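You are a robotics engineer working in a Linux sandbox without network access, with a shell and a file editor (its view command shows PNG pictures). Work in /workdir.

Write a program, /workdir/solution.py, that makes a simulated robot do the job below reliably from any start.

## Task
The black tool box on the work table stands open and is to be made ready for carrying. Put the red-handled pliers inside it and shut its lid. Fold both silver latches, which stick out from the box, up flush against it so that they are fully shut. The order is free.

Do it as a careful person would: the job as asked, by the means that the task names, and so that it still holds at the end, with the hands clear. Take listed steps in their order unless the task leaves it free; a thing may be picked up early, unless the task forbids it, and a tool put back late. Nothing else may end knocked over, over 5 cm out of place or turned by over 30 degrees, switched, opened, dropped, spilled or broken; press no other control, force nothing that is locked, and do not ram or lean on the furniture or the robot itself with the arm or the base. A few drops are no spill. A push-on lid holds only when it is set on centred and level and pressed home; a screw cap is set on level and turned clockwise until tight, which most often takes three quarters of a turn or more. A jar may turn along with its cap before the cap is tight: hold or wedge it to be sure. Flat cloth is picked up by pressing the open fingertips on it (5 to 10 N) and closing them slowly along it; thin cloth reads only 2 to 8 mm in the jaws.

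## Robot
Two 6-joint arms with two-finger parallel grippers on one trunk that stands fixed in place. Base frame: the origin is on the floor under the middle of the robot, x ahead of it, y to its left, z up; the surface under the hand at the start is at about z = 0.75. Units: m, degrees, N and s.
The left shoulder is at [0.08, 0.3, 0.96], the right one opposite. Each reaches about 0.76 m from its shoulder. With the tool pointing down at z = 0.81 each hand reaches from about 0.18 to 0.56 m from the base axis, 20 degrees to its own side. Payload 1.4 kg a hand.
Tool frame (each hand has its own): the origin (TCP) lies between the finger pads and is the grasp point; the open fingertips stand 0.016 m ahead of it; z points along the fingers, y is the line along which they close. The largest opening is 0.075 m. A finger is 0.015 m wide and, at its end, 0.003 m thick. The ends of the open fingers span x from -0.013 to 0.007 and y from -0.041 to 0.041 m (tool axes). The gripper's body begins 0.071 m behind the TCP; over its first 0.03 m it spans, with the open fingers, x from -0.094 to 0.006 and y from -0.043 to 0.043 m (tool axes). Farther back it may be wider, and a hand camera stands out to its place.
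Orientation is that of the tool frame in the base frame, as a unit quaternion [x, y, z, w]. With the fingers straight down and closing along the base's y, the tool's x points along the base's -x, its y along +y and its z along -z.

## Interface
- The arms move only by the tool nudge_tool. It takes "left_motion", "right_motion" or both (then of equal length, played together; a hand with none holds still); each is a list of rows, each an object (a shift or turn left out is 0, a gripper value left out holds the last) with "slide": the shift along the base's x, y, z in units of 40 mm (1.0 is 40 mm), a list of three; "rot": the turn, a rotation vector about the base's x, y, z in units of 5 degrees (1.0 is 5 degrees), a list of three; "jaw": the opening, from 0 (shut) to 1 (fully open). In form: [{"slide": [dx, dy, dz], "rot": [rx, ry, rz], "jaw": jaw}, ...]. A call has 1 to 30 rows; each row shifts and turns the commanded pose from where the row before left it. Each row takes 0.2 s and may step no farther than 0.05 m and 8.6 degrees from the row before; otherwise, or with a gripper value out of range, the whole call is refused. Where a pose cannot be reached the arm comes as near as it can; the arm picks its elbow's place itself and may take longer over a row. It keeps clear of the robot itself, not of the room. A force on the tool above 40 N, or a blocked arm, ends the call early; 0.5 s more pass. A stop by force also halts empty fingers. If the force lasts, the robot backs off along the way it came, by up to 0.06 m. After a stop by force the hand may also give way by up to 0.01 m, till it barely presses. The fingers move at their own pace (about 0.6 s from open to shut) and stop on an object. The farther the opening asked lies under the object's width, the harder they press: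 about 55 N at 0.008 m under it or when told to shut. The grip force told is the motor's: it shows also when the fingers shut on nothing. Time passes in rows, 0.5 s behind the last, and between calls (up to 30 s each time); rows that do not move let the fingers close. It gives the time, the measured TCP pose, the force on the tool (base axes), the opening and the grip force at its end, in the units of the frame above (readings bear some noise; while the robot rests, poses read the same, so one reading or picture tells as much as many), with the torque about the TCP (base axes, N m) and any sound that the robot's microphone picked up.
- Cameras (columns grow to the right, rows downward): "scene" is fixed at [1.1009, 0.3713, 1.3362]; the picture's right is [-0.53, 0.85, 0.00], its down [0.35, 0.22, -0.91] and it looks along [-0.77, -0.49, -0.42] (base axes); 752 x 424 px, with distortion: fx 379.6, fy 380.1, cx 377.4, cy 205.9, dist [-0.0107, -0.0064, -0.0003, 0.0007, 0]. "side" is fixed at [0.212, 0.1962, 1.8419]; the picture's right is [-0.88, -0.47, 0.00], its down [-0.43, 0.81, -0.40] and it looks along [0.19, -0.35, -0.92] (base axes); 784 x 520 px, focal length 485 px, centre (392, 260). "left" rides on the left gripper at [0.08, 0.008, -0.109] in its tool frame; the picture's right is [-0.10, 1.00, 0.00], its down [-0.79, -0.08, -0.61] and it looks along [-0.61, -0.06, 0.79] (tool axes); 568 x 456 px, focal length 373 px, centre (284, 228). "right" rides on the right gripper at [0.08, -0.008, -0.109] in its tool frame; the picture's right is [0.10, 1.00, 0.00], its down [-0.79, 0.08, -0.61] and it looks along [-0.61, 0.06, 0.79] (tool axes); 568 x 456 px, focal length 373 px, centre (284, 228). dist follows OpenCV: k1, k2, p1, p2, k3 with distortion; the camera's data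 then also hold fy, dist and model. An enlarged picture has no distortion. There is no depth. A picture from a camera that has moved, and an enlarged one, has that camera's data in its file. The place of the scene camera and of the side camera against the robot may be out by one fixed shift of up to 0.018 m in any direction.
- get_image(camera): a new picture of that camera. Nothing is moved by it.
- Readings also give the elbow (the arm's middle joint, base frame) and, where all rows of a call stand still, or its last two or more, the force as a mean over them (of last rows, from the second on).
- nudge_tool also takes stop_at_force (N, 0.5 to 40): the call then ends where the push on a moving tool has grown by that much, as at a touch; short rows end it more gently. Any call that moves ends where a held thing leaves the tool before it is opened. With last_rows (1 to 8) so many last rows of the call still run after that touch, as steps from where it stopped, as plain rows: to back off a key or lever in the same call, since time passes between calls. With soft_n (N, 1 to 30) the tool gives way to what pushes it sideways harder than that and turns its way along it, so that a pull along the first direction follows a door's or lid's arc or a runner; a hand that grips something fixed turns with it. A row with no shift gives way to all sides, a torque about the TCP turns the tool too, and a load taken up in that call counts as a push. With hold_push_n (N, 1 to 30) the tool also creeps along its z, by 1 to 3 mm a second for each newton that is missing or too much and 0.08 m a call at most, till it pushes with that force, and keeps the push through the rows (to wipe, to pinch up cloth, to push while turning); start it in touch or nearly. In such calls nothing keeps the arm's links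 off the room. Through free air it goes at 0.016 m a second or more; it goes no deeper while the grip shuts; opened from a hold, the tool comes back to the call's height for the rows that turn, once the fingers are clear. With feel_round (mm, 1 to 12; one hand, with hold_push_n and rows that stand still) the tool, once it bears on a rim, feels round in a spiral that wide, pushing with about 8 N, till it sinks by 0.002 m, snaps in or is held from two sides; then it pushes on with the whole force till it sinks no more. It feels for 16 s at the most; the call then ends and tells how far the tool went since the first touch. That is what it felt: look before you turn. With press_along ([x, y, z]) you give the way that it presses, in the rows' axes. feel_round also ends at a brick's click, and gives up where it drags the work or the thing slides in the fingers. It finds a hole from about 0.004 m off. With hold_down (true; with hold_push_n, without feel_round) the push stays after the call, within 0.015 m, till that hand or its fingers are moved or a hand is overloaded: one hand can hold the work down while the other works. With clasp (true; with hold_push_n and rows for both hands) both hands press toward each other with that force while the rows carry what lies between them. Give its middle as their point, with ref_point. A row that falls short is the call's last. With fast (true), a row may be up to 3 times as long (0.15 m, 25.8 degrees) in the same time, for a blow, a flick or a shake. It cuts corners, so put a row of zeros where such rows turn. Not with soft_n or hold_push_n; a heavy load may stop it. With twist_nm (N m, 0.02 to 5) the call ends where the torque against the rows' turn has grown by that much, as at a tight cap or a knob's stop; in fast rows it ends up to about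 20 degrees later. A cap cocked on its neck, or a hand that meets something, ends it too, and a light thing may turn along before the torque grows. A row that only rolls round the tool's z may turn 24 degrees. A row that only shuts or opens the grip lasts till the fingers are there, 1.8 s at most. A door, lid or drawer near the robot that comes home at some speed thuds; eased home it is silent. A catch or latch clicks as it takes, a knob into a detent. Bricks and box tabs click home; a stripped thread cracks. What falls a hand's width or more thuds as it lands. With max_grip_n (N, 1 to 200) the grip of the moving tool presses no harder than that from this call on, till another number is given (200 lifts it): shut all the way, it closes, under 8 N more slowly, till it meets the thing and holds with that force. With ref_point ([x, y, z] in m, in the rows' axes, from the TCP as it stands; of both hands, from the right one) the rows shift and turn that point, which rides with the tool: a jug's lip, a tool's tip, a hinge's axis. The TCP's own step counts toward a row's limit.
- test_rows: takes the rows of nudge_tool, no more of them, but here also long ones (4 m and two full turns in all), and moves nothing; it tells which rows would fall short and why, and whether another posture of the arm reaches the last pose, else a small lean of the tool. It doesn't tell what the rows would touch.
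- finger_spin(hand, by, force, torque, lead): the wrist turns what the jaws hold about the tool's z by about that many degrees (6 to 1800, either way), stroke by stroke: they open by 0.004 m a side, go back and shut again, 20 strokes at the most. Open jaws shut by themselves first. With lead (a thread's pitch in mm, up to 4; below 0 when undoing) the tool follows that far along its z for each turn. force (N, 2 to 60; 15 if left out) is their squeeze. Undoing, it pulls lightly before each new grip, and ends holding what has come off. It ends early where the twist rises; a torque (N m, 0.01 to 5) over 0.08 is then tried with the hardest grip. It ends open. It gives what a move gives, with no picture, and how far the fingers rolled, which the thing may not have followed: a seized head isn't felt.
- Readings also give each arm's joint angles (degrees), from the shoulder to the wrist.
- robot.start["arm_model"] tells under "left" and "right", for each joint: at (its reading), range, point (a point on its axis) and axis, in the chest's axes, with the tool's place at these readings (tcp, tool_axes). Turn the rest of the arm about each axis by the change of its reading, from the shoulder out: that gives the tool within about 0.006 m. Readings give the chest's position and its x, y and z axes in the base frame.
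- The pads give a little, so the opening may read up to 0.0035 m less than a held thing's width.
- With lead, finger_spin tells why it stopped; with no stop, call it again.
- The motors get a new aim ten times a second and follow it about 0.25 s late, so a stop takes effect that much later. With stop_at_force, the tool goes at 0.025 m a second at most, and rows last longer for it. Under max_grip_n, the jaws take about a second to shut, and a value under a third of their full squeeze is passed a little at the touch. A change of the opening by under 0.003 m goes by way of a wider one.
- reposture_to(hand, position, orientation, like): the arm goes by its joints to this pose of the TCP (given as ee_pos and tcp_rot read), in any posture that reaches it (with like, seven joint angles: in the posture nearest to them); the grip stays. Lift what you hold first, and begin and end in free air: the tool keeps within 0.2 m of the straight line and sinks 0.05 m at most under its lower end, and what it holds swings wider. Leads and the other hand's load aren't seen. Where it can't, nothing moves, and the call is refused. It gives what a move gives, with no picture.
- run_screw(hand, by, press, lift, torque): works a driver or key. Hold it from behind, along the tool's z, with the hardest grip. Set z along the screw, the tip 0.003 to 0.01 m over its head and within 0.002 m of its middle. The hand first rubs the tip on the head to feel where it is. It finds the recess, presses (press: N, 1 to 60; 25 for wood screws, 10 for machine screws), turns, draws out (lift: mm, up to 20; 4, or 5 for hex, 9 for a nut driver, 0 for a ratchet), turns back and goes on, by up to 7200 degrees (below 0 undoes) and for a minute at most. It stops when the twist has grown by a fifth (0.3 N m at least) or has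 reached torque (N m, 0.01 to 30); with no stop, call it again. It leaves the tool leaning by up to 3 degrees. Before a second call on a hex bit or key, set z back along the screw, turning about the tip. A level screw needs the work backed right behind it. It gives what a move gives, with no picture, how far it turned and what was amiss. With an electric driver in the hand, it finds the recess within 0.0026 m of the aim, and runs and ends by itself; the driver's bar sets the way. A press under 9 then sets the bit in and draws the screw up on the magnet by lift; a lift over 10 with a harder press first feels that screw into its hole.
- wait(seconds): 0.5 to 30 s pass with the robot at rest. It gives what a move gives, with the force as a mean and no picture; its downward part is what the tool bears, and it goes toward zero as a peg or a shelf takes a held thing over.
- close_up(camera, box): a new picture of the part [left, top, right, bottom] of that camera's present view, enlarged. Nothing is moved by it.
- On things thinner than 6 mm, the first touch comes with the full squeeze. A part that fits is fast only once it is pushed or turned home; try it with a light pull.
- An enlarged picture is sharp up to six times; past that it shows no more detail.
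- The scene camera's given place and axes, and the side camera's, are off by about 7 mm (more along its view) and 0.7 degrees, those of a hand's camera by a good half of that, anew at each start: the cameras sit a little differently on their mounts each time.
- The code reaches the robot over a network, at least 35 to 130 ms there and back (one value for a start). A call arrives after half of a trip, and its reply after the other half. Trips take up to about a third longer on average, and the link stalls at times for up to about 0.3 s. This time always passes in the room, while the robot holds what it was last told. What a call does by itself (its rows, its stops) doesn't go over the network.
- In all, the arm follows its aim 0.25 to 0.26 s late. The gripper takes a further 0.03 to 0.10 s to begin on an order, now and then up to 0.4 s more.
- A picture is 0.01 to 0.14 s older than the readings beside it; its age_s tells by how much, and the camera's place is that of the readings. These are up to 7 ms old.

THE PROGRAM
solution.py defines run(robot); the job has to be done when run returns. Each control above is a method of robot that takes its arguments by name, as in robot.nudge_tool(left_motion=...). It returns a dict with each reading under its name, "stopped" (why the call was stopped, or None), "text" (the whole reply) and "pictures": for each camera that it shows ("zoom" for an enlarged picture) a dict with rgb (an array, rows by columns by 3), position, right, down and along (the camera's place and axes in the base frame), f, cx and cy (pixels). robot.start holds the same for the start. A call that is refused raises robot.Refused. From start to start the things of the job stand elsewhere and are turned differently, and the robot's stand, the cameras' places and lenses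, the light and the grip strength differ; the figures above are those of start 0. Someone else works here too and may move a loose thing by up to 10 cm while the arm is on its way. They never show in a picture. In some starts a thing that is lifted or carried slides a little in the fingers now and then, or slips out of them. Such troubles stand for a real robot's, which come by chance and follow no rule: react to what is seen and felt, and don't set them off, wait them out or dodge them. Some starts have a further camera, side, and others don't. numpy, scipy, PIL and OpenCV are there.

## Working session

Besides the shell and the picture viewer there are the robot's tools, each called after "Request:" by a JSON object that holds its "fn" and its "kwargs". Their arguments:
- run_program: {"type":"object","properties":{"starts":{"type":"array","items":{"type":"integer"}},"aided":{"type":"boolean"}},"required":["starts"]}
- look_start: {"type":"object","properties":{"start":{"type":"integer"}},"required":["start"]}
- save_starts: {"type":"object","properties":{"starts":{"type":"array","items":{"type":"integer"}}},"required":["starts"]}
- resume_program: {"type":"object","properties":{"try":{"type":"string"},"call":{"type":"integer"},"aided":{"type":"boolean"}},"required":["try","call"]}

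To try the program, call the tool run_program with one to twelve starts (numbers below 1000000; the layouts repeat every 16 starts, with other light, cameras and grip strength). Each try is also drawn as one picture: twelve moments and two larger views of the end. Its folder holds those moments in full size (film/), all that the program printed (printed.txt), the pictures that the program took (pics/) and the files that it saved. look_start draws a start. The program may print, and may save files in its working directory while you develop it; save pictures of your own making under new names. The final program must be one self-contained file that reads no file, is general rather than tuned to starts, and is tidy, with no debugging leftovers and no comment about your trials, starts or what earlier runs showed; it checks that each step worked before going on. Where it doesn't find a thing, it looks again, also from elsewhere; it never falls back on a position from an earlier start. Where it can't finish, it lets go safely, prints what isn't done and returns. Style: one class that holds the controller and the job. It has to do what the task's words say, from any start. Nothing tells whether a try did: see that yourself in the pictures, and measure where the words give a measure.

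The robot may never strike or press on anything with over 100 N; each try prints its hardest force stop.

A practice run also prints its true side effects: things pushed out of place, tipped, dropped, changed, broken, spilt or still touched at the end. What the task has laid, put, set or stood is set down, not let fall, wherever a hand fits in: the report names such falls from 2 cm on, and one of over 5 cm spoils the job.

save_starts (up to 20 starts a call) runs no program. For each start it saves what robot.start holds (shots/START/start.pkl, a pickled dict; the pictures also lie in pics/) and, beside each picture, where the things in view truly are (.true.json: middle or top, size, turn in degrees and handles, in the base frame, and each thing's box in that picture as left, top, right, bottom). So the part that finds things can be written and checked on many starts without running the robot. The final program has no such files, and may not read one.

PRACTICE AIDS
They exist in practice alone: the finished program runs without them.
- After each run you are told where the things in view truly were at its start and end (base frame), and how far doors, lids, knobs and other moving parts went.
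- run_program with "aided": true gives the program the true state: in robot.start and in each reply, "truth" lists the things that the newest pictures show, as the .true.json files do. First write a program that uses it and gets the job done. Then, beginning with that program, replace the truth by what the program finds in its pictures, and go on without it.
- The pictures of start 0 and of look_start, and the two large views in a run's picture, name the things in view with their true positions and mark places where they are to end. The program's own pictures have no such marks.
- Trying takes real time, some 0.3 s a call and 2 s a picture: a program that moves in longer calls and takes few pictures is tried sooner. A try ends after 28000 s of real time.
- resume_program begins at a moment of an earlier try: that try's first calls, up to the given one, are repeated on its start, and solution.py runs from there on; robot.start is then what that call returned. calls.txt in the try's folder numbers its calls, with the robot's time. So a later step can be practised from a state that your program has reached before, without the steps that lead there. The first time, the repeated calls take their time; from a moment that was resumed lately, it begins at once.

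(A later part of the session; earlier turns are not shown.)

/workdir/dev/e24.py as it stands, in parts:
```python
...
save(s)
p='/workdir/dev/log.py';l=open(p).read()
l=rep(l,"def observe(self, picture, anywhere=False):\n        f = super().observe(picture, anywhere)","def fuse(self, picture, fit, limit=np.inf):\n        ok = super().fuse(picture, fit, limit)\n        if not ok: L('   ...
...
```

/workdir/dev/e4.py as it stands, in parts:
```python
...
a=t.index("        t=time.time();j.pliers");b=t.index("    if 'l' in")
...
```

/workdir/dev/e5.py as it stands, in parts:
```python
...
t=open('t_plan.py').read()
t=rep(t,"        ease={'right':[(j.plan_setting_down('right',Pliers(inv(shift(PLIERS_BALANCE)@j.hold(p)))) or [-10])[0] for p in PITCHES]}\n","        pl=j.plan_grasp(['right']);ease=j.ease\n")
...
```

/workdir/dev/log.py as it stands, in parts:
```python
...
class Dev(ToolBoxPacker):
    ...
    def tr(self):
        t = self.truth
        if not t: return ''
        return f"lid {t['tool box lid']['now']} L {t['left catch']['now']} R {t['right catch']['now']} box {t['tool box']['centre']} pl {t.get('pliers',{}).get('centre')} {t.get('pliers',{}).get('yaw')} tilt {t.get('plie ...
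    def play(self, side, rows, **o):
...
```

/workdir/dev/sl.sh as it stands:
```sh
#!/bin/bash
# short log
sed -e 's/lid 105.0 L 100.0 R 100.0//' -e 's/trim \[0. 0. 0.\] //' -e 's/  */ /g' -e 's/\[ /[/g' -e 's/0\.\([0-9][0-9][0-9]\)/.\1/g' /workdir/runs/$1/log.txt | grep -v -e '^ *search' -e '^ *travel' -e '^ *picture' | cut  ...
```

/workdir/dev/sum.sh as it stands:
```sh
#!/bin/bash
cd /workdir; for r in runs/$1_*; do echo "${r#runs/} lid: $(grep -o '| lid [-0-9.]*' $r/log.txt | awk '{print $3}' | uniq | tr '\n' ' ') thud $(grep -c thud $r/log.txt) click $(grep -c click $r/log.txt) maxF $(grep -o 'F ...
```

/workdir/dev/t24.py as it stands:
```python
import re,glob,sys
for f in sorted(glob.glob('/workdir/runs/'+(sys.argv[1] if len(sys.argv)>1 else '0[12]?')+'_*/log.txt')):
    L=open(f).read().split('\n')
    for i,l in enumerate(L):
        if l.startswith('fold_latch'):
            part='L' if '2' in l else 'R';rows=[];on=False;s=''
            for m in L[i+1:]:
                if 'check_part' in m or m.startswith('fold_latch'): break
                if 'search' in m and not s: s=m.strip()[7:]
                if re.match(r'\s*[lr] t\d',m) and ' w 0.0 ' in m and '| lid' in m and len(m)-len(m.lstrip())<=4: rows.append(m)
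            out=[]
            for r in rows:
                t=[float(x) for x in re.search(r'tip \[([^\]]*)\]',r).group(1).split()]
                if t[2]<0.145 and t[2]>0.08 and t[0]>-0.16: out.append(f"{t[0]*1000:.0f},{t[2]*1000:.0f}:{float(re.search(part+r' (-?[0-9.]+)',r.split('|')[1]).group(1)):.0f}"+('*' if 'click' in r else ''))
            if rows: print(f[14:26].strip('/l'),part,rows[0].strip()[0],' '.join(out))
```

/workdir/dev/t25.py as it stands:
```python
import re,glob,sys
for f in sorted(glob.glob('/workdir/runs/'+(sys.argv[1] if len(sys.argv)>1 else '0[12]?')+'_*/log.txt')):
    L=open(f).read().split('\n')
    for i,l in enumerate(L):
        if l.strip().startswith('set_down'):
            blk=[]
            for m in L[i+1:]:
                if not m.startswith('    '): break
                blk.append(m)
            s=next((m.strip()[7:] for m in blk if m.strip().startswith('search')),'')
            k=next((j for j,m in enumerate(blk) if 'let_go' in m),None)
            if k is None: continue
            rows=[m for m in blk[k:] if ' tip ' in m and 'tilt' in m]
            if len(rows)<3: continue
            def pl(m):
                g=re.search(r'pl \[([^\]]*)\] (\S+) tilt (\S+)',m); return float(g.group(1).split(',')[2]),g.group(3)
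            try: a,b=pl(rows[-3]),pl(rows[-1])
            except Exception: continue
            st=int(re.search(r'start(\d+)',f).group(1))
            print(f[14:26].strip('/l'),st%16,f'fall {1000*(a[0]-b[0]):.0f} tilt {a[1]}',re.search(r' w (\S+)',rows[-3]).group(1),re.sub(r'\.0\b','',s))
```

Request:
{"fn": "run_program", "kwargs": {"starts": [246,247,248,249,250,251,252,253,254,255,256,257], "aided": true}}

```text
start 246: the program ran to its end; ended at 303 s after 139 calls; force stops 0; side effects: none; picture: runs/029_start246/film.png
truly, at the start (base frame, m): pliers middle [0.473, -0.273, 0.758], turned 111.0 degrees; tool box top [0.591, 0.139, 0.76], turned -90.0 degrees; tool box lid middle [0.767, 0.133, 0.975], turned to 105.0 degrees (shut 0.0, open 105.0); left catch middle [0.462, 0.247, 0.841], turned to 100.0 degrees (shut 0.0, open 100.0); right catch middle [0.463, 0.027, 0.835], turned to 100.0 degrees (shut 0.0, open 100.0); tool box middle [0.59, 0.137, 0.82], turned -90.0 degrees; cross-head screwdriver middle [0.766, 0.05, 0.764], turned -95.0 degrees
truly, at the end (base frame, m): pliers middle [0.638, 0.098, 0.768], turned -79.0 degrees; tool box top [0.591, 0.139, 0.76], turned -90.0 degrees; tool box lid middle [0.583, 0.136, 0.921], turned to -0.0 degrees (shut 0.0, open 105.0); left catch middle [0.47, 0.247, 0.872], turned to 0.0 degrees (shut 0.0, open 100.0); right catch middle [0.471, 0.027, 0.869], turned to 0.0 degrees (shut 0.0, open 100.0)
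truly, parts that move: tool box lid turns from 0 (shut) to 105 (open) degrees: 105 at the start, -0 to 105 on the way, -0 at the end; left catch turns from 0 (shut) to 100 (open) degrees: 100 at the start, -0 to 100 on the way, 0 at the end; right catch turns from 0 (shut) to 100 (open) degrees: 100 at the start, 0 to 100 on the way, 0 at the end
Done: the pliers are in the box, and its lid and both latches are shut.
t 302.6 cpu 87

start 247: the program ran to its end; ended at 252 s after 104 calls; force stops 0; side effects: none; picture: runs/029_start247/film.png
truly, at the start (base frame, m): pliers middle [0.224, -0.21, 0.758], turned -155.0 degrees; tool box top [0.552, 0.07, 0.76], turned -135.0 degrees; tool box lid middle [0.672, -0.059, 0.975], turned to 105.0 degrees (shut 0.0, open 105.0); left catch middle [0.536, 0.236, 0.841], turned to 100.0 degrees (shut 0.0, open 100.0); right catch middle [0.381, 0.081, 0.835], turned to 100.0 degrees (shut 0.0, open 100.0); screw middle [0.551, -0.316, 0.821], turned -135.0 degrees; chair seat middle [0.467, -0.492, 0.79], turned -135.0 degrees; tool box middle [0.55, 0.069, 0.82], turned -135.0 degrees; screw middle [0.643, -0.192, 0.769], turned 156.0 degrees; screw middle [0.649, -0.189, 0.766], turned -90.0 degrees; screw middle [0.661, -0.197, 0.771], turned -19.0 degrees; screw middle [0.67, -0.206, 0.77], turned -131.0 degrees; screw middle [0.688, -0.225, 0.769], turned 87.0 degrees; washer middle [0.668, -0.18, 0.763], turned -75.0 degrees; screw middle [0.679, -0.2, 0.771], turned -158.0 degrees; screw middle [0.673, -0.181, 0.767], turned 75.0 degrees
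truly, at the end (base frame, m): pliers middle [0.534, 0.061, 0.767], turned 39.0 degrees; tool box top [0.551, 0.07, 0.76], turned -135.0 degrees; tool box lid middle [0.544, 0.073, 0.921], turned to -0.0 degrees (shut 0.0, open 105.0); left catch middle [0.542, 0.231, 0.872], turned to 0.1 degrees (shut 0.0, open 100.0); right catch middle [0.387, 0.075, 0.869], turned to 0.0 degrees (shut 0.0, open 100.0); chair seat middle [0.467, -0.492, 0.79], turned -135.0 degrees; flat screwdriver middle [0.266, -0.679, 0.764], turned -39.0 degrees; screw middle [0.551, -0.316, 0.821], turned -135.0 degrees; gas lift column middle [0.15, -0.834, 1.078], slid to 0.1 (shut 0.0, open 0.1); screw middle [0.639, -0.404, 0.821], turned -135.0 degrees; tension knob middle [0.089, -0.78, 0.846], turned to 720.0 degrees (shut 0.0, open 2160.0); rocking housing middle [0.13, -0.816, 0.809], turned to -0.0 degrees (shut 0.0, open 12.0)
truly, parts that move: tool box lid turns from 0 (shut) to 105 (open) degrees: 105 at the start, -0 to 105 on the way, -0 at the end; left catch turns from 0 (shut) to 100 (open) degrees: 100 at the start, 0.1 to 100 on the way, 0.1 at the end; right catch turns from 0 (shut) to 100 (open) degrees: 100 at the start, 0 to 100 on the way, 0 at the end; gas lift column slides from 0 (shut) to 100 (open) mm: 100 at the start, 100 to 100 on the way, 100 at the end; tension knob turns from 0 (shut) to 2160 (open) degrees: 720 at the start, 720 to 720 on the way, 720 at the end; rocking housing turns from 0 (shut) to 12 (open) degrees: -0 at the start, -0 to -0 on the way, -0 at the end
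Done: the pliers are in the box, and its lid and both latches are shut.
t 252.2 cpu 88

start 248: the program ran to its end; ended at 250 s after 111 calls; force stops 0; side effects: none; picture: runs/029_start248/film.png
truly, at the start (base frame, m): pliers middle [0.39, -0.197, 0.758], turned -108.0 degrees; tool box top [0.658, 0.034, 0.76], turned -135.0 degrees; tool box lid middle [0.778, -0.095, 0.975], turned to 105.0 degrees (shut 0.0, open 105.0); left catch middle [0.642, 0.201, 0.841], turned to 100.0 degrees (shut 0.0, open 100.0); right catch middle [0.487, 0.045, 0.835], turned to 100.0 degrees (shut 0.0, open 100.0); screw middle [0.573, -0.256, 0.821], turned -135.0 degrees; chair seat middle [0.573, -0.527, 0.79], turned -135.0 degrees; screw middle [0.749, -0.227, 0.769], turned 156.0 degrees; tool box middle [0.656, 0.033, 0.82], turned -135.0 degrees; washer middle [0.766, -0.319, 0.751], turned -135.0 degrees; screw middle [0.767, -0.232, 0.771], turned -19.0 degrees; screw middle [0.776, -0.241, 0.77], turned -131.0 degrees; flat screwdriver middle [0.372, -0.714, 0.764], turned -39.0 degrees; screw middle [0.779, -0.216, 0.767], turned 75.0 degrees; screw middle [0.788, -0.264, 0.766], turned -109.0 degrees; screw middle [0.785, -0.235, 0.771], turned -158.0 degrees
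truly, at the end (base frame, m): pliers middle [0.667, 0.003, 0.768], turned -112.0 degrees; tool box top [0.659, 0.035, 0.76], turned -135.0 degrees; tool box lid middle [0.651, 0.038, 0.921], turned to -0.0 degrees (shut 0.0, open 105.0); left catch middle [0.649, 0.196, 0.872], turned to 0.0 degrees (shut 0.0, open 100.0); right catch middle [0.494, 0.04, 0.869], turned to 0.0 degrees (shut 0.0, open 100.0); flat screwdriver middle [0.372, -0.714, 0.764], turned -39.0 degrees; chair seat middle [0.573, -0.527, 0.79], turned -135.0 degrees; tension knob middle [0.195, -0.815, 0.846], turned to 720.0 degrees (shut 0.0, open 2160.0); gas lift column middle [0.256, -0.869, 1.078], slid to 0.1 (shut 0.0, open 0.1); screw middle [0.658, -0.351, 0.821], turned -135.0 degrees; rocking housing middle [0.236, -0.852, 0.809], turned to -0.0 degrees (shut 0.0, open 12.0)
truly, parts that move: tool box lid turns from 0 (shut) to 105 (open) degrees: 105 at the start, -0 to 105 on the way, -0 at the end; left catch turns from 0 (shut) to 100 (open) degrees: 100 at the start, -0 to 100 on the way, 0 at the end; right catch turns from 0 (shut) to 100 (open) degrees: 100 at the start, 0 to 100 on the way, 0 at the end; tension knob turns from 0 (shut) to 2160 (open) degrees: 720 at the start, 720 to 720 on the way, 720 at the end; gas lift column slides from 0 (shut) to 100 (open) mm: 100 at the start, 100 to 100 on the way, 100 at the end; rocking housing turns from 0 (shut) to 12 (open) degrees: -0 at the start, -0 to -0 on the way, -0 at the end
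Done: the pliers are in the box, and its lid and both latches are shut.
t 250.4 cpu 84

start 249: the program ran to its end; ended at 348 s after 157 calls; force stops 0; side effects: none; picture: runs/029_start249/film.png
truly, at the start (base frame, m): pliers middle [0.394, -0.191, 0.758], turned -128.0 degrees; tool box top [0.622, 0.07, 0.76], turned -135.0 degrees; tool box lid middle [0.742, -0.059, 0.975], turned to 105.0 degrees (shut 0.0, open 105.0); left catch middle [0.607, 0.236, 0.841], turned to 100.0 degrees (shut 0.0, open 100.0); right catch middle [0.452, 0.081, 0.835], turned to 100.0 degrees (shut 0.0, open 100.0); screw middle [0.537, -0.221, 0.821], turned -135.0 degrees; chair seat middle [0.538, -0.492, 0.79], turned -135.0 degrees; tool box middle [0.621, 0.069, 0.82], turned -135.0 degrees; screw middle [0.713, -0.192, 0.769], turned 156.0 degrees; washer middle [0.731, -0.283, 0.751], turned -135.0 degrees; screw middle [0.732, -0.197, 0.771], turned -19.0 degrees; screw middle [0.74, -0.206, 0.77], turned -131.0 degrees; screw middle [0.744, -0.181, 0.767], turned 75.0 degrees; flat screwdriver middle [0.336, -0.679, 0.764], turned -39.0 degrees; screw middle [0.749, -0.2, 0.771], turned -158.0 degrees; screw middle [0.758, -0.225, 0.769], turned 87.0 degrees
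truly, at the end (base frame, m): pliers middle [0.648, 0.057, 0.768], turned -113.0 degrees; tool box top [0.622, 0.07, 0.76], turned -135.0 degrees; tool box lid middle [0.615, 0.073, 0.921], turned to -0.0 degrees (shut 0.0, open 105.0); left catch middle [0.613, 0.231, 0.872], turned to 0.1 degrees (shut 0.0, open 100.0); right catch middle [0.458, 0.075, 0.869], turned to 0.0 degrees (shut 0.0, open 100.0); flat screwdriver middle [0.336, -0.679, 0.764], turned -39.0 degrees; chair seat middle [0.538, -0.492, 0.79], turned -135.0 degrees; tension knob middle [0.159, -0.78, 0.846], turned to 720.0 degrees (shut 0.0, open 2160.0); screw middle [0.537, -0.221, 0.821], turned -135.0 degrees; screw middle [0.622, -0.316, 0.821], turned -135.0 degrees; rocking housing middle [0.201, -0.816, 0.809], turned to -0.0 degrees (shut 0.0, open 12.0)
truly, parts that move: tool box lid turns from 0 (shut) to 105 (open) degrees: 105 at the start, -0 to 105 on the way, -0 at the end; left catch turns from 0 (shut) to 100 (open) degrees: 100 at the start, 0.1 to 100 on the way, 0.1 at the end; right catch turns from 0 (shut) to 100 (open) degrees: 100 at the start, 0 to 100 on the way, 0 at the end; tension knob turns from 0 (shut) to 2160 (open) degrees: 720 at the start, 720 to 720 on the way, 720 at the end; rocking housing turns from 0 (shut) to 12 (open) degrees: -0 at the start, -0 to -0 on the way, -0 at the end
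Trying again: something lies too close beside the pliers.
Done: the pliers are in the box, and its lid and both latches are shut.
t 347.6 cpu 127

start 250: the program ran to its end; ended at 241 s after 101 calls; force stops 0; side effects: none; picture: runs/029_start250/film.png
truly, at the start (base frame, m): pliers middle [0.299, -0.111, 0.758], turned -103.0 degrees; tool box top [0.587, 0.034, 0.76], turned -135.0 degrees; tool box lid middle [0.707, -0.095, 0.975], turned to 105.0 degrees (shut 0.0, open 105.0); left catch middle [0.572, 0.201, 0.841], turned to 100.0 degrees (shut 0.0, open 100.0); right catch middle [0.417, 0.045, 0.835], turned to 100.0 degrees (shut 0.0, open 100.0); screw middle [0.502, -0.256, 0.821], turned -135.0 degrees; chair seat middle [0.502, -0.527, 0.79], turned -135.0 degrees; screw middle [0.678, -0.227, 0.769], turned 156.0 degrees; screw middle [0.684, -0.224, 0.766], turned -90.0 degrees; screw middle [0.696, -0.232, 0.771], turned -19.0 degrees; screw middle [0.705, -0.241, 0.77], turned -131.0 degrees; tool box middle [0.585, 0.033, 0.82], turned -135.0 degrees; washer middle [0.703, -0.216, 0.763], turned -75.0 degrees; screw middle [0.708, -0.216, 0.767], turned 75.0 degrees; screw middle [0.711, -0.233, 0.766], turned -31.0 degrees; screw middle [0.714, -0.235, 0.771], turned -158.0 degrees
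truly, at the end (base frame, m): pliers middle [0.579, -0.014, 0.767], turned 58.0 degrees; tool box top [0.587, 0.034, 0.76], turned -135.0 degrees; tool box lid middle [0.58, 0.037, 0.921], turned to -0.0 degrees (shut 0.0, open 105.0); left catch middle [0.578, 0.195, 0.872], turned to 0.1 degrees (shut 0.0, open 100.0); right catch middle [0.423, 0.039, 0.869], turned to 0.0 degrees (shut 0.0, open 100.0); chair seat middle [0.502, -0.527, 0.79], turned -135.0 degrees; flat screwdriver middle [0.301, -0.714, 0.764], turned -39.0 degrees; screw middle [0.587, -0.351, 0.821], turned -135.0 degrees; tension knob middle [0.124, -0.815, 0.846], turned to 720.0 degrees (shut 0.0, open 2160.0); gas lift column middle [0.185, -0.869, 1.078], slid to 0.1 (shut 0.0, open 0.1)
truly, parts that move: tool box lid turns from 0 (shut) to 105 (open) degrees: 105 at the start, -0 to 105 on the way, -0 at the end; left catch turns from 0 (shut) to 100 (open) degrees: 100 at the start, 0.1 to 100 on the way, 0.1 at the end; right catch turns from 0 (shut) to 100 (open) degrees: 100 at the start, 0 to 100 on the way, 0 at the end; gas lift column slides from 0 (shut) to 100 (open) mm: 100 at the start, 100 to 100 on the way, 100 at the end; tension knob turns from 0 (shut) to 2160 (open) degrees: 720 at the start, 720 to 720 on the way, 720 at the end
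Done: the pliers are in the box, and its lid and both latches are shut.
t 240.9 cpu 84

start 251: the program ran to its end; ended at 255 s after 102 calls; force stops 0; side effects: none; picture: runs/029_start251/film.png
truly, at the start (base frame, m): pliers middle [0.239, -0.085, 0.758], turned 3.0 degrees; tool box top [0.552, 0.07, 0.76], turned -135.0 degrees; tool box lid middle [0.672, -0.059, 0.975], turned to 105.0 degrees (shut 0.0, open 105.0); left catch middle [0.536, 0.236, 0.841], turned to 100.0 degrees (shut 0.0, open 100.0); right catch middle [0.381, 0.081, 0.835], turned to 100.0 degrees (shut 0.0, open 100.0); screw middle [0.467, -0.221, 0.821], turned -135.0 degrees; screw middle [0.551, -0.316, 0.821], turned -135.0 degrees; chair seat middle [0.467, -0.492, 0.79], turned -135.0 degrees; screw middle [0.639, -0.404, 0.821], turned -135.0 degrees; tool box middle [0.55, 0.069, 0.82], turned -135.0 degrees; screw middle [0.643, -0.192, 0.769], turned 156.0 degrees; screw middle [0.649, -0.189, 0.766], turned -90.0 degrees; screw middle [0.661, -0.197, 0.771], turned -19.0 degrees; screw middle [0.67, -0.206, 0.77], turned -131.0 degrees; screw middle [0.688, -0.225, 0.769], turned 87.0 degrees; washer middle [0.668, -0.18, 0.763], turned -75.0 degrees
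truly, at the end (base frame, m): pliers middle [0.517, 0.056, 0.767], turned -141.0 degrees; tool box top [0.551, 0.073, 0.76], turned -137.0 degrees; tool box lid middle [0.544, 0.076, 0.921], turned to -0.0 degrees (shut 0.0, open 105.0); left catch middle [0.547, 0.235, 0.872], turned to 0.1 degrees (shut 0.0, open 100.0); right catch middle [0.387, 0.083, 0.869], turned to 0.0 degrees (shut 0.0, open 100.0); chair seat middle [0.467, -0.492, 0.79], turned -135.0 degrees; flat screwdriver middle [0.266, -0.679, 0.764], turned -39.0 degrees; screw middle [0.467, -0.221, 0.821], turned -135.0 degrees; screw middle [0.551, -0.316, 0.821], turned -135.0 degrees; screw middle [0.639, -0.404, 0.821], turned -135.0 degrees; gas lift column middle [0.15, -0.834, 1.078], slid to 0.1 (shut 0.0, open 0.1); tension knob middle [0.089, -0.78, 0.846], turned to 720.0 degrees (shut 0.0, open 2160.0); rocking housing middle [0.13, -0.816, 0.809], turned to -0.0 degrees (shut 0.0, open 12.0)
truly, parts that move: tool box lid turns from 0 (shut) to 105 (open) degrees: 105 at the start, -0 to 105 on the way, -0 at the end; left catch turns from 0 (shut) to 100 (open) degrees: 100 at the start, 0.1 to 100 on the way, 0.1 at the end; right catch turns from 0 (shut) to 100 (open) degrees: 100 at the start, 0 to 100 on the way, 0 at the end; gas lift column slides from 0 (shut) to 100 (open) mm: 100 at the start, 100 to 100 on the way, 100 at the end; tension knob turns from 0 (shut) to 2160 (open) degrees: 720 at the start, 720 to 720 on the way, 720 at the end; rocking housing turns from 0 (shut) to 12 (open) degrees: -0 at the start, -0 to -0 on the way, -0 at the end
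Done: the pliers are in the box, and its lid and both latches are shut.
t 255.2 cpu 87

start 252: the program ran to its end; ended at 295 s after 136 calls; force stops 0; side effects: none; picture: runs/029_start252/film.png
truly, at the start (base frame, m): pliers middle [0.534, -0.234, 0.758], turned 90.0 degrees; tool box top [0.591, 0.139, 0.76], turned -90.0 degrees; tool box lid middle [0.767, 0.133, 0.975], turned to 105.0 degrees (shut 0.0, open 105.0); left catch middle [0.462, 0.247, 0.841], turned to 100.0 degrees (shut 0.0, open 100.0); right catch middle [0.463, 0.027, 0.835], turned to 100.0 degrees (shut 0.0, open 100.0); tool box middle [0.59, 0.137, 0.82], turned -90.0 degrees; screw middle [0.736, -0.126, 0.821], turned -90.0 degrees; cross-head screwdriver middle [0.766, 0.05, 0.764], turned -95.0 degrees
truly, at the end (base frame, m): pliers middle [0.616, 0.1, 0.767], turned 101.0 degrees; tool box top [0.591, 0.138, 0.76], turned -90.0 degrees; tool box lid middle [0.583, 0.135, 0.921], turned to -0.0 degrees (shut 0.0, open 105.0); left catch middle [0.47, 0.246, 0.872], turned to 0.1 degrees (shut 0.0, open 100.0); right catch middle [0.471, 0.026, 0.869], turned to 0.0 degrees (shut 0.0, open 100.0)
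truly, parts that move: tool box lid turns from 0 (shut) to 105 (open) degrees: 105 at the start, -0 to 105 on the way, -0 at the end; left catch turns from 0 (shut) to 100 (open) degrees: 100 at the start, 0.1 to 100 on the way, 0.1 at the end; right catch turns from 0 (shut) to 100 (open) degrees: 100 at the start, 0 to 100 on the way, 0 at the end
Trying again: the pliers have moved.
Done: the pliers are in the box, and its lid and both latches are shut.
t 295.1 cpu 92

start 253: the program ran to its end; ended at 248 s after 96 calls; force stops 0; side effects: none; picture: runs/029_start253/film.png
truly, at the start (base frame, m): pliers middle [0.242, -0.131, 0.758], turned -128.0 degrees; tool box top [0.587, 0.034, 0.76], turned -135.0 degrees; tool box lid middle [0.707, -0.095, 0.975], turned to 105.0 degrees (shut 0.0, open 105.0); left catch middle [0.572, 0.201, 0.841], turned to 100.0 degrees (shut 0.0, open 100.0); right catch middle [0.417, 0.045, 0.835], turned to 100.0 degrees (shut 0.0, open 100.0); screw middle [0.502, -0.256, 0.821], turned -135.0 degrees; screw middle [0.587, -0.351, 0.821], turned -135.0 degrees; chair seat middle [0.502, -0.527, 0.79], turned -135.0 degrees; screw middle [0.678, -0.227, 0.769], turned 156.0 degrees; screw middle [0.684, -0.224, 0.766], turned -90.0 degrees; screw middle [0.696, -0.232, 0.771], turned -19.0 degrees; screw middle [0.705, -0.241, 0.77], turned -131.0 degrees; tool box middle [0.585, 0.033, 0.82], turned -135.0 degrees; screw middle [0.708, -0.216, 0.767], turned 75.0 degrees; screw middle [0.714, -0.235, 0.771], turned -158.0 degrees; screw middle [0.723, -0.26, 0.769], turned 87.0 degrees
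truly, at the end (base frame, m): pliers middle [0.576, 0.0, 0.767], turned 39.0 degrees; tool box top [0.584, 0.03, 0.76], turned -133.0 degrees; tool box lid middle [0.577, 0.034, 0.921], turned to -0.0 degrees (shut 0.0, open 105.0); left catch middle [0.571, 0.191, 0.872], turned to 0.1 degrees (shut 0.0, open 100.0); right catch middle [0.42, 0.031, 0.868], turned to 0.0 degrees (shut 0.0, open 100.0); chair seat middle [0.502, -0.527, 0.79], turned -135.0 degrees; flat screwdriver middle [0.301, -0.714, 0.764], turned -39.0 degrees; screw middle [0.502, -0.256, 0.821], turned -135.0 degrees; screw middle [0.587, -0.351, 0.821], turned -135.0 degrees; tension knob middle [0.124, -0.815, 0.846], turned to 720.0 degrees (shut 0.0, open 2160.0); gas lift column middle [0.185, -0.869, 1.078], slid to 0.1 (shut 0.0, open 0.1); screw middle [0.674, -0.44, 0.821], turned -135.0 degrees
truly, parts that move: tool box lid turns from 0 (shut) to 105 (open) degrees: 105 at the start, -0 to 105 on the way, -0 at the end; left catch turns from 0 (shut) to 100 (open) degrees: 100 at the start, 0.1 to 100 on the way, 0.1 at the end; right catch turns from 0 (shut) to 100 (open) degrees: 100 at the start, 0 to 100 on the way, 0 at the end; tension knob turns from 0 (shut) to 2160 (open) degrees: 720 at the start, 720 to 720 on the way, 720 at the end; gas lift column slides from 0 (shut) to 100 (open) mm: 100 at the start, 100 to 100 on the way, 100 at the end
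Done: the pliers are in the box, and its lid and both latches are shut.
t 248.3 cpu 86

start 254: the program ran to its end; ended at 315 s after 143 calls; force stops 0; side effects: none; picture: runs/029_start254/film.png
truly, at the start (base frame, m): pliers middle [0.27, -0.327, 0.758], turned 12.0 degrees; tool box top [0.587, -0.036, 0.76], turned -135.0 degrees; tool box lid middle [0.707, -0.165, 0.975], turned to 105.0 degrees (shut 0.0, open 105.0); left catch middle [0.572, 0.13, 0.841], turned to 100.0 degrees (shut 0.0, open 100.0); right catch middle [0.417, -0.025, 0.835], turned to 100.0 degrees (shut 0.0, open 100.0); screw middle [0.502, -0.327, 0.821], turned -135.0 degrees; chair seat middle [0.502, -0.598, 0.79], turned -135.0 degrees; screw middle [0.714, -0.306, 0.771], turned -158.0 degrees; tool box middle [0.585, -0.037, 0.82], turned -135.0 degrees; screw middle [0.717, -0.335, 0.766], turned -109.0 degrees; cross-head screwdriver middle [0.648, -0.223, 0.764], turned -140.0 degrees; screw middle [0.723, -0.331, 0.769], turned 87.0 degrees; screw middle [0.674, -0.51, 0.821], turned -135.0 degrees; screw middle [0.73, -0.306, 0.766], turned 86.0 degrees; screw tray middle [0.736, -0.313, 0.77], turned -135.0 degrees; screw middle [0.736, -0.294, 0.766], turned -152.0 degrees
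truly, at the end (base frame, m): pliers middle [0.578, -0.061, 0.767], turned 57.0 degrees; tool box top [0.585, -0.038, 0.76], turned -134.0 degrees; tool box lid middle [0.578, -0.035, 0.921], turned to -0.0 degrees (shut 0.0, open 105.0); left catch middle [0.574, 0.123, 0.872], turned to 0.1 degrees (shut 0.0, open 100.0); right catch middle [0.421, -0.035, 0.869], turned to 0.0 degrees (shut 0.0, open 100.0); screw middle [0.502, -0.327, 0.821], turned -135.0 degrees; chair seat middle [0.502, -0.598, 0.79], turned -135.0 degrees; screw middle [0.587, -0.422, 0.821], turned -135.0 degrees; flat screwdriver middle [0.301, -0.785, 0.764], turned -39.0 degrees
truly, parts that move: tool box lid turns from 0 (shut) to 105 (open) degrees: 105 at the start, -0 to 105 on the way, -0 at the end; left catch turns from 0 (shut) to 100 (open) degrees: 100 at the start, 0.1 to 100 on the way, 0.1 at the end; right catch turns from 0 (shut) to 100 (open) degrees: 100 at the start, 0 to 100 on the way, 0 at the end
Trying again: the pliers have moved.
Done: the pliers are in the box, and its lid and both latches are shut.
t 315.3 cpu 99

start 255: the program ran to its end; ended at 1 s after 1 calls; force stops 0; side effects: none; picture: runs/029_start255/film.png
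truly, at the start (base frame, m): pliers middle [0.293, -0.112, 0.758], turned -75.0 degrees; tool box top [0.622, -0.001, 0.76], turned -135.0 degrees; tool box lid middle [0.742, -0.13, 0.975], turned to 105.0 degrees (shut 0.0, open 105.0); left catch middle [0.607, 0.166, 0.841], turned to 100.0 degrees (shut 0.0, open 100.0); right catch middle [0.452, 0.01, 0.835], turned to 100.0 degrees (shut 0.0, open 100.0); screw middle [0.537, -0.292, 0.821], turned -135.0 degrees; chair seat middle [0.538, -0.563, 0.79], turned -135.0 degrees; screw middle [0.713, -0.263, 0.769], turned 156.0 degrees; screw middle [0.719, -0.26, 0.766], turned -90.0 degrees; screw middle [0.732, -0.267, 0.771], turned -19.0 degrees; screw middle [0.74, -0.276, 0.77], turned -131.0 degrees; washer middle [0.738, -0.251, 0.763], turned -75.0 degrees; screw middle [0.744, -0.252, 0.767], turned 75.0 degrees; screw middle [0.747, -0.268, 0.766], turned -31.0 degrees; screw middle [0.749, -0.271, 0.771], turned -158.0 degrees; screw middle [0.753, -0.3, 0.766], turned -109.0 degrees
truly, at the end (base frame, m): pliers middle [0.293, -0.112, 0.758], turned -75.0 degrees; tool box top [0.622, -0.001, 0.76], turned -135.0 degrees; tool box lid middle [0.742, -0.13, 0.975], turned to 105.0 degrees (shut 0.0, open 105.0); left catch middle [0.607, 0.166, 0.841], turned to 100.0 degrees (shut 0.0, open 100.0); right catch middle [0.452, 0.01, 0.835], turned to 100.0 degrees (shut 0.0, open 100.0); screw middle [0.537, -0.292, 0.821], turned -135.0 degrees; chair seat middle [0.538, -0.563, 0.79], turned -135.0 degrees; screw middle [0.713, -0.263, 0.769], turned 156.0 degrees; screw middle [0.719, -0.26, 0.766], turned -90.0 degrees; screw middle [0.732, -0.267, 0.771], turned -19.0 degrees; screw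 middle [0.74, -0.276, 0.77], turned -131.0 degrees; washer middle [0.738, -0.251, 0.763], turned -75.0 degrees; screw middle [0.744, -0.252, 0.767], turned 75.0 degrees; screw middle [0.747, -0.268, 0.766], turned -31.0 degrees; screw middle [0.749, -0.271, 0.771], turned -158.0 degrees; screw middle [0.753, -0.3, 0.766], turned -109.0 degrees
truly, parts that move: tool box lid turns from 0 (shut) to 105 (open) degrees: 105 at the start, 105 to 105 on the way, 105 at the end; left catch turns from 0 (shut) to 100 (open) degrees: 100 at the start, 100 to 100 on the way, 100 at the end; right catch turns from 0 (shut) to 100 (open) degrees: 100 at the start, 100 to 100 on the way, 100 at the end
                                                                                                                                                                              ~~~~~~~^^
  File "solution.py", line 1544, in tr
    return f"lid {t['tool box lid']['now']} L {t['left catch']['now']} R {t['right catch']['now']} box {t['tool box']['centre']} pl {t.get('pliers',{}).get('centre')} {t.get('pliers',{}).get('yaw')} tilt {t.get('pliers',{}).get('tilt')}"
                                                                                                        ~^^^^^^^^^^^^
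KeyError: 'tool box'

t 1.4 cpu 1

start 256: the program ran to its end; ended at 244 s after 97 calls; force stops 0; side effects: none; picture: runs/029_start256/film.png
truly, at the start (base frame, m): pliers middle [0.251, -0.132, 0.758], turned -123.0 degrees; tool box top [0.587, -0.036, 0.76], turned -135.0 degrees; tool box lid middle [0.707, -0.165, 0.975], turned to 105.0 degrees (shut 0.0, open 105.0); left catch middle [0.572, 0.13, 0.841], turned to 100.0 degrees (shut 0.0, open 100.0); right catch middle [0.417, -0.025, 0.835], turned to 100.0 degrees (shut 0.0, open 100.0); screw middle [0.502, -0.327, 0.821], turned -135.0 degrees; screw middle [0.684, -0.295, 0.766], turned -90.0 degrees; chair seat middle [0.502, -0.598, 0.79], turned -135.0 degrees; washer middle [0.703, -0.286, 0.763], turned -75.0 degrees; screw middle [0.708, -0.287, 0.767], turned 75.0 degrees; screw middle [0.71, -0.266, 0.766], turned 48.0 degrees; tool box middle [0.585, -0.037, 0.82], turned -135.0 degrees; screw middle [0.715, -0.278, 0.766], turned -104.0 degrees; cross-head screwdriver middle [0.648, -0.223, 0.764], turned -140.0 degrees; screw middle [0.723, -0.331, 0.769], turned 87.0 degrees; screw middle [0.73, -0.306, 0.766], turned 86.0 degrees
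truly, at the end (base frame, m): pliers middle [0.55, -0.098, 0.767], turned -113.0 degrees; tool box top [0.581, -0.042, 0.759], turned -133.0 degrees; tool box lid middle [0.574, -0.038, 0.92], turned to -0.0 degrees (shut 0.0, open 105.0); left catch middle [0.567, 0.12, 0.871], turned to 0.1 degrees (shut 0.0, open 100.0); right catch middle [0.417, -0.041, 0.868], turned to 0.0 degrees (shut 0.0, open 100.0); screw middle [0.502, -0.327, 0.821], turned -135.0 degrees; chair seat middle [0.502, -0.598, 0.79], turned -135.0 degrees; screw middle [0.587, -0.422, 0.821], turned -135.0 degrees; flat screwdriver middle [0.301, -0.785, 0.764], turned -39.0 degrees; screw middle [0.674, -0.51, 0.821], turned -135.0 degrees
truly, parts that move: tool box lid turns from 0 (shut) to 105 (open) degrees: 105 at the start, -0 to 105 on the way, -0 at the end; left catch turns from 0 (shut) to 100 (open) degrees: 100 at the start, 0.1 to 100 on the way, 0.1 at the end; right catch turns from 0 (shut) to 100 (open) degrees: 100 at the start, 0 to 100 on the way, 0 at the end
Done: the pliers are in the box, and its lid and both latches are shut.
t 244.1 cpu 90

start 257: the program ran to its end; ended at 283 s after 135 calls; force stops 0; side effects: none; picture: runs/029_start257/film.png
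truly, at the start (base frame, m): pliers middle [0.251, -0.137, 0.758], turned -113.0 degrees; tool box top [0.587, 0.034, 0.76], turned -135.0 degrees; tool box lid middle [0.707, -0.095, 0.975], turned to 105.0 degrees (shut 0.0, open 105.0); left catch middle [0.572, 0.201, 0.841], turned to 100.0 degrees (shut 0.0, open 100.0); right catch middle [0.417, 0.045, 0.835], turned to 100.0 degrees (shut 0.0, open 100.0); screw middle [0.502, -0.256, 0.821], turned -135.0 degrees; screw middle [0.587, -0.351, 0.821], turned -135.0 degrees; chair seat middle [0.502, -0.527, 0.79], turned -135.0 degrees; screw middle [0.678, -0.227, 0.769], turned 156.0 degrees; screw middle [0.684, -0.224, 0.766], turned -90.0 degrees; washer middle [0.696, -0.319, 0.751], turned -135.0 degrees; screw middle [0.696, -0.232, 0.771], turned -19.0 degrees; screw middle [0.705, -0.241, 0.77], turned -131.0 degrees; tool box middle [0.585, 0.033, 0.82], turned -135.0 degrees; washer middle [0.703, -0.216, 0.763], turned -75.0 degrees; screw middle [0.708, -0.216, 0.767], turned 75.0 degrees
truly, at the end (base frame, m): pliers middle [0.559, 0.011, 0.767], turned 25.0 degrees; tool box top [0.586, 0.034, 0.76], turned -135.0 degrees; tool box lid middle [0.579, 0.037, 0.921], turned to -0.0 degrees (shut 0.0, open 105.0); left catch middle [0.577, 0.195, 0.872], turned to 0.1 degrees (shut 0.0, open 100.0); right catch middle [0.422, 0.039, 0.869], turned to 0.0 degrees (shut 0.0, open 100.0); chair seat middle [0.502, -0.527, 0.79], turned -135.0 degrees; flat screwdriver middle [0.301, -0.714, 0.764], turned -39.0 degrees; screw middle [0.587, -0.351, 0.821], turned -135.0 degrees; tension knob middle [0.124, -0.815, 0.846], turned to 720.0 degrees (shut 0.0, open 2160.0); gas lift column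 middle [0.185, -0.869, 1.078], slid to 0.1 (shut 0.0, open 0.1)
truly, parts that move: tool box lid turns from 0 (shut) to 105 (open) degrees: 105 at the start, -0 to 105 on the way, -0 at the end; left catch turns from 0 (shut) to 100 (open) degrees: 100 at the start, 0.1 to 100 on the way, 0.1 at the end; right catch turns from 0 (shut) to 100 (open) degrees: 100 at the start, 0 to 100 on the way, 0 at the end; tension knob turns from 0 (shut) to 2160 (open) degrees: 720 at the start, 720 to 720 on the way, 720 at the end; gas lift column slides from 0 (shut) to 100 (open) mm: 100 at the start, 100 to 100 on the way, 100 at the end
Done: the pliers are in the box, and its lid and both latches are shut.
t 282.9 cpu 93
```

```bash
cd /workdir; python - <<'E'
p='/workdir/dev/log.py';l=open(p).read()
l=l.replace("        if not t: return ''\n","        if not all(k in t for k in ('tool box', 'tool box lid', 'left catch', 'right catch')): return ''\n")
open(p,'w').write(l)
E
dev/sum.sh 029; python dev/t25.py 029 | cut -c1-60; grep -c SURPRISE runs/029_*/log.txt | tr '\n' ' '; python dev/t24.py 029 | awk '{print $1,$2,$3,$NF,NF-3}' | tr '\n' ';'; dev/sl.sh 029_start249 200 | grep -B6 -A12 note_obstacle | head -40
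```

```text
029_start246 lid: 105.0 67.3 67.1 66.1 66.9 66.1 66.0 22.4 2.4 -0.0  thud 1 click 2 maxF 16 tugs 0 nofit 4 minq  q 0.67
029_start247 lid: 105.0 40.3 3.4 -0.0  thud 0 click 2 maxF 16 tugs 0 nofit 2 minq  q 0.67
029_start248 lid: 105.0 38.3 1.9 -0.0  thud 1 click 2 maxF 13 tugs 0 nofit 1 minq  q 0.63
029_start249 lid: 105.0 39.0 2.2 -0.0  thud 1 click 2 maxF 20 tugs 1 nofit 5 minq  q 0.62
029_start250 lid: 105.0 38.0 2.8 -0.0  thud 1 click 2 maxF 14 tugs 0 nofit 1 minq  q 0.62
029_start251 lid: 105.0 40.4 2.9 -0.0  thud 1 click 2 maxF 15 tugs 0 nofit 3 minq  q 0.60
029_start252 lid: 105.0 61.2 61.1 60.9 60.3 57.8 57.7 19.1 2.9 -0.0  thud 1 click 2 maxF 17 tugs 0 nofit 3 minq  q 0.66
029_start253 lid: 105.0 41.1 2.5 -0.0  thud 0 click 2 maxF 14 tugs 0 nofit 1 minq  q 0.69
029_start254 lid: 105.0 40.7 2.4 -0.0  thud 1 click 2 maxF 15 tugs 1 nofit 6 minq  q 0.61
029_start255 lid:  thud 0 click 0 maxF 0 tugs 0 nofit 0 minq 
029_start256 lid: 105.0 38.7 3.2 -0.0  thud 1 click 2 maxF 14 tugs 0 nofit 3 minq  q 0.65
029_start257 lid: 105.0 38.3 3.5 -0.0  thud 1 click 2 maxF 18 tugs 0 nofit 2 minq  q 0.62
029_start246 6 fall 10 tilt 39 0.0485 (1.69, 'right', [[28, 
029_start247 7 fall 1 tilt 3 0.0488 (2.42, 'left', [[-41, 41
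029_start248 8 fall 8 tilt 31 0.0503 (2.16, 'right', [[30, 4
029_start249 9 fall 9 tilt 33 0.0492 (2.11, 'right', [[35, 4
029_start250 10 fall 9 tilt 18 0.0496 (2.24, 'left', [[-29, 
029_start251 11 fall 0 tilt 2 0.0488 (2.43, 'left', [[-39, 4
029_start252 12 fall 16 tilt 30 0.0511 (1.58, 'right', [[27,
029_start253 13 fall 5 tilt 9 0.0528 (2.37, 'left', [[-42, 4
029_start254 14 fall 6 tilt 10 0.0502 (2.29, 'right', [[27, 
029_start256 0 fall 6 tilt 19 0.0492 (2.19, 'right', [[29, 4
029_start257 1 fall 0 tilt 3 0.0474 (2.4, 'left', [[-35, 45,
runs/029_start246/log.txt:1 runs/029_start247/log.txt:0 runs/029_start248/log.txt:0 runs/029_start249/log.txt:0 runs/029_start250/log.txt:0 runs/029_start251/log.txt:1 runs/029_start252/log.txt:0 runs/029_start253/log.txt:0 runs/029_start254/log.txt:0 runs/029_start255/log.txt:0 runs/029_start256/log.txt:0 runs/029_start257/log.txt:0 029_start246 R r -115,119:0* 5;029_start246 L r -113,117:-0* 5;029_start247 R l -118,122:0* 4;029_start247 L l -115,120:0* 5;029_start248 R l -119,121:0* 4;029_start248 L l -117,118:-0* 5;029_start249 R l -117,120:0* 4;029_start249 L l -114,117:0* 5;029_start250 R l -123,117:0* 3;029_start250 L l -113,122:0* 5;029_start251 R l -118,121:0* 4;029_start251 L l -114,118:0* 5;029_start252 R r -122,114:0* 3;029_start252 L r -115,120:0* 5;029_start253 R r -131,108:0* 1;029_start253 L l -118,117:0* 4;029_start254 R r -122,111:0* 3;029_start254 L l -118,117:0* 4;029_start256 R r -122,112:0* 3;029_start256 L l -111,122:0* 6;029_start257 R l -116,124:0* 5;029_start257 L l -106,123:0* 7; r t65.6 n1 tip [.027 -.344 .056] err [1. 0. 3.] [-0.2 -0.1 -0.2] trim [-0. -1. -3.] F [-0.9, -0.5, 0.5] T [-0.02, 0.03, -0.08] w .075 | box [.621, .069, 0.82] pl [.394, -.191, .758] -128.0 tilt 1
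 sink ['right']
 r t66.3 n1 tip [.028 -.342 .049] err [3. 1. 9.] [0. -0.5 0. ] trim [-0. -1. -3.] F [-2.0, -0.2, 7.6] T [-0.37, -0.22, -0.11] w .0747 | box [.621, .069, 0.82] pl [.394, -.191, .758] -128.0 tilt 1
 r t67.1 n1 tip [.028 -.339 .047] err [5. 3. 19.] [0.5 -1.5 0.2] trim [-0. -1. -3.] F [-7.3, 0.5, 14.9] T [-0.77, -0.74, -0.31] w .0744 | box [.621, .069, 0.82] pl [.394, -.191, .758] -128.0 tilt 1
 spot right score 0.29 shown 0.67 at [.392 -.248 .799] -149.3 spread 38 raised .041
 spot right score 0.91 shown 0.90 at [.404 -.189 .758] -128.5 spread 0 raised .000
 note_obstacle ['right']
 !! something lies too close beside the pliers
 !! something lies too close beside the pliers
 !! something lies too close beside the pliers
 !! something lies too close beside the pliers
draw_back []
 back_off ['left']
 back_off ['right']
 r t70.9 n6 tip [-.002 -.337 .068] err [2. -0. -2.] [0.4 -0. 0.1] F [3.6, 0.4, -1.9] T [0.04, -0.07, 0.04] w .075 | box [.621, .069, 0.82] pl [.394, -.191, .758] -128.0 tilt 1
 r t72.2 n4 tip [-.004 -.339 .104] err [-3. -1. -5.] [-0.2 0.6 -0. ] F [0.7, -0.5, -2.3] T [0.06, -0.04, 0.0] w .075 | box [.621, .069, 0.82] pl [.394, -.191, .758] -128.0 tilt 1
 r t73.6 n4 tip [-.005 -0.34 .138] err [-2. -1. -5.] [-0.2 0.7 0.1] F [-0.8, -0.4, -2.6] T [0.02, -0.09, 0.04] w .075 | box [.621, .069, 0.82] pl [.394, -.191, .758] -128.0 tilt 1
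 r t79.0 n24 tip [.133 -.606 .251] err [-0. 1. -4.] [0.4 0.4 0.5] F [-1.8, 3.3, -3.1] T [-0.02, -0.09, -0.02] w .075 | box [.621, .069, 0.82] pl [.394, -.191, .758] -128.0 tilt 1
find_box []
```

```bash
cd /workdir && cp main.py dev/main_v25.py && grep -n -E "\.(points|width|moved)\(|\.(middle|likely|sure)\b|Pliers\b" main.py | cut -c1-170; awk 'length>120' main.py | wc -l; awk 'length>125' main.py | wc -l; python - <<'E'
import ast,re
s=open('/workdir/main.py').read();t=ast.parse(s)
names=[]
for n in t.body:
    if isinstance(n,ast.Assign):
        for x in ast.walk(n.targets[0]):
            if isinstance(x,ast.Name): names.append(x.id)
for n in ast.walk(t):
    if isinstance(n,ast.FunctionDef): names.append(n.name)
print([n for n in names if len(re.findall(r'\b'+n+r'\b',s))<2])
for n in ast.walk(t):
    if isinstance(n,ast.FunctionDef):
        used={x.id for x in ast.walk(n) if isinstance(x,ast.Name) and isinstance(x.ctx,ast.Load)}
        st={x.id for x in ast.walk(n) if isinstance(x,ast.Name) and isinstance(x.ctx,ast.Store)}|{a.arg for a in n.args.args}
        u=st-used-{'_','self'}
        if u: print(n.name,u)
print([a for a in set(re.findall(r'self\.(\w+)',s)) if len(re.findall(r'\.'+a+r'\b',s))<2 and 'def '+a not in s])
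E
```

```text
127:class Pliers(NamedTuple):
378:            points = np.concatenate([place(tool, load.points()), tool[..., None, :3, 3] + DANGLING], -2)
990:            matches.append(self.refine_match(maps, (x[0, 0], y[0, 0]), cell, guess).moved(plane))
1002:            return Pliers(shift(values[0] / 1000, values[1] / 1000) @ turn(Z, values[2]), np.clip(values[3], 0, 40))
1005:            cells = (pliers(values).points(half)[:, :2] - corner) / cell
1017:        middle, half = ((0.42, 0.0), (0.3, 0.55)) if near is None else (near.middle[:2], (0.11, 0.11))
1027:        return bool((abs(place(inv(self.box), pliers.points())[:, :2]) < (DEPTH + 0.01, LENGTH + 0.01)).all())
1039:            if not seen.likely:
1041:            if seen.sure or seen.score > 0.68 and seen.shown > 0.4 and norm(seen.middle - pliers.middle) < 0.02:
1071:        return min(SIDES, key=lambda side: norm((pliers.middle - self.shoulder[side])[:2]))
1078:            yield from (match for match in map(self.spot_pliers, self.survey()) if match.likely)
1082:            if stowed or norm((guess.middle - self.shoulder[side])[:2]) < 0.65:
1084:                self.pliers = self.inspect_pliers(side, guess) or (guess if stowed and guess.sure else None)
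1119:        places = [along for along in np.arange(-0.075, -0.046, 0.002) if self.pliers.width(along - 0.01) < 0.062]
1123:            loads = [Pliers(inv(shift(PLIERS_BALANCE) @ self.hold(pitch))) for pitch in PITCHES]
1129:        holds = [(min(OPEN, self.pliers.width(-0.026) + 0.022), (-0.026, -0.016), 0),
1130:                 (min(OPEN, self.pliers.width(0.026) + 0.022), (0.014, 0.026), 0),
1142:            outline = place(end @ FINGERTIP, load.points())[..., Z]
1155:        sides = [side for side in SIDES if norm((self.pliers.middle - self.shoulder[side])[:2]) < 0.6]
1178:        self.load[side] = Pliers(shift(y=-load[Y, 3]) @ load)
1215:        if not seen.likely:
1238:        way, lengths = (self.box[:3, 3] - self.pliers.middle) * (1, 1, 0), np.linspace(-0.06, 0.12, 10)
1240:            if distances(self.pliers.middle, frame, OBSTACLE) < 0.07:
1243:        raised = place(slides, self.pliers.points()) + (0, 0, CLUTTER)
1249:        self.pliers = self.pliers.moved(slide)
1277:        return Pliers(shift(*pose[:2, 3], self.table + PLIERS_MIDDLE) @ turn(Z, heading))
30
9
['__init__']
[]
```

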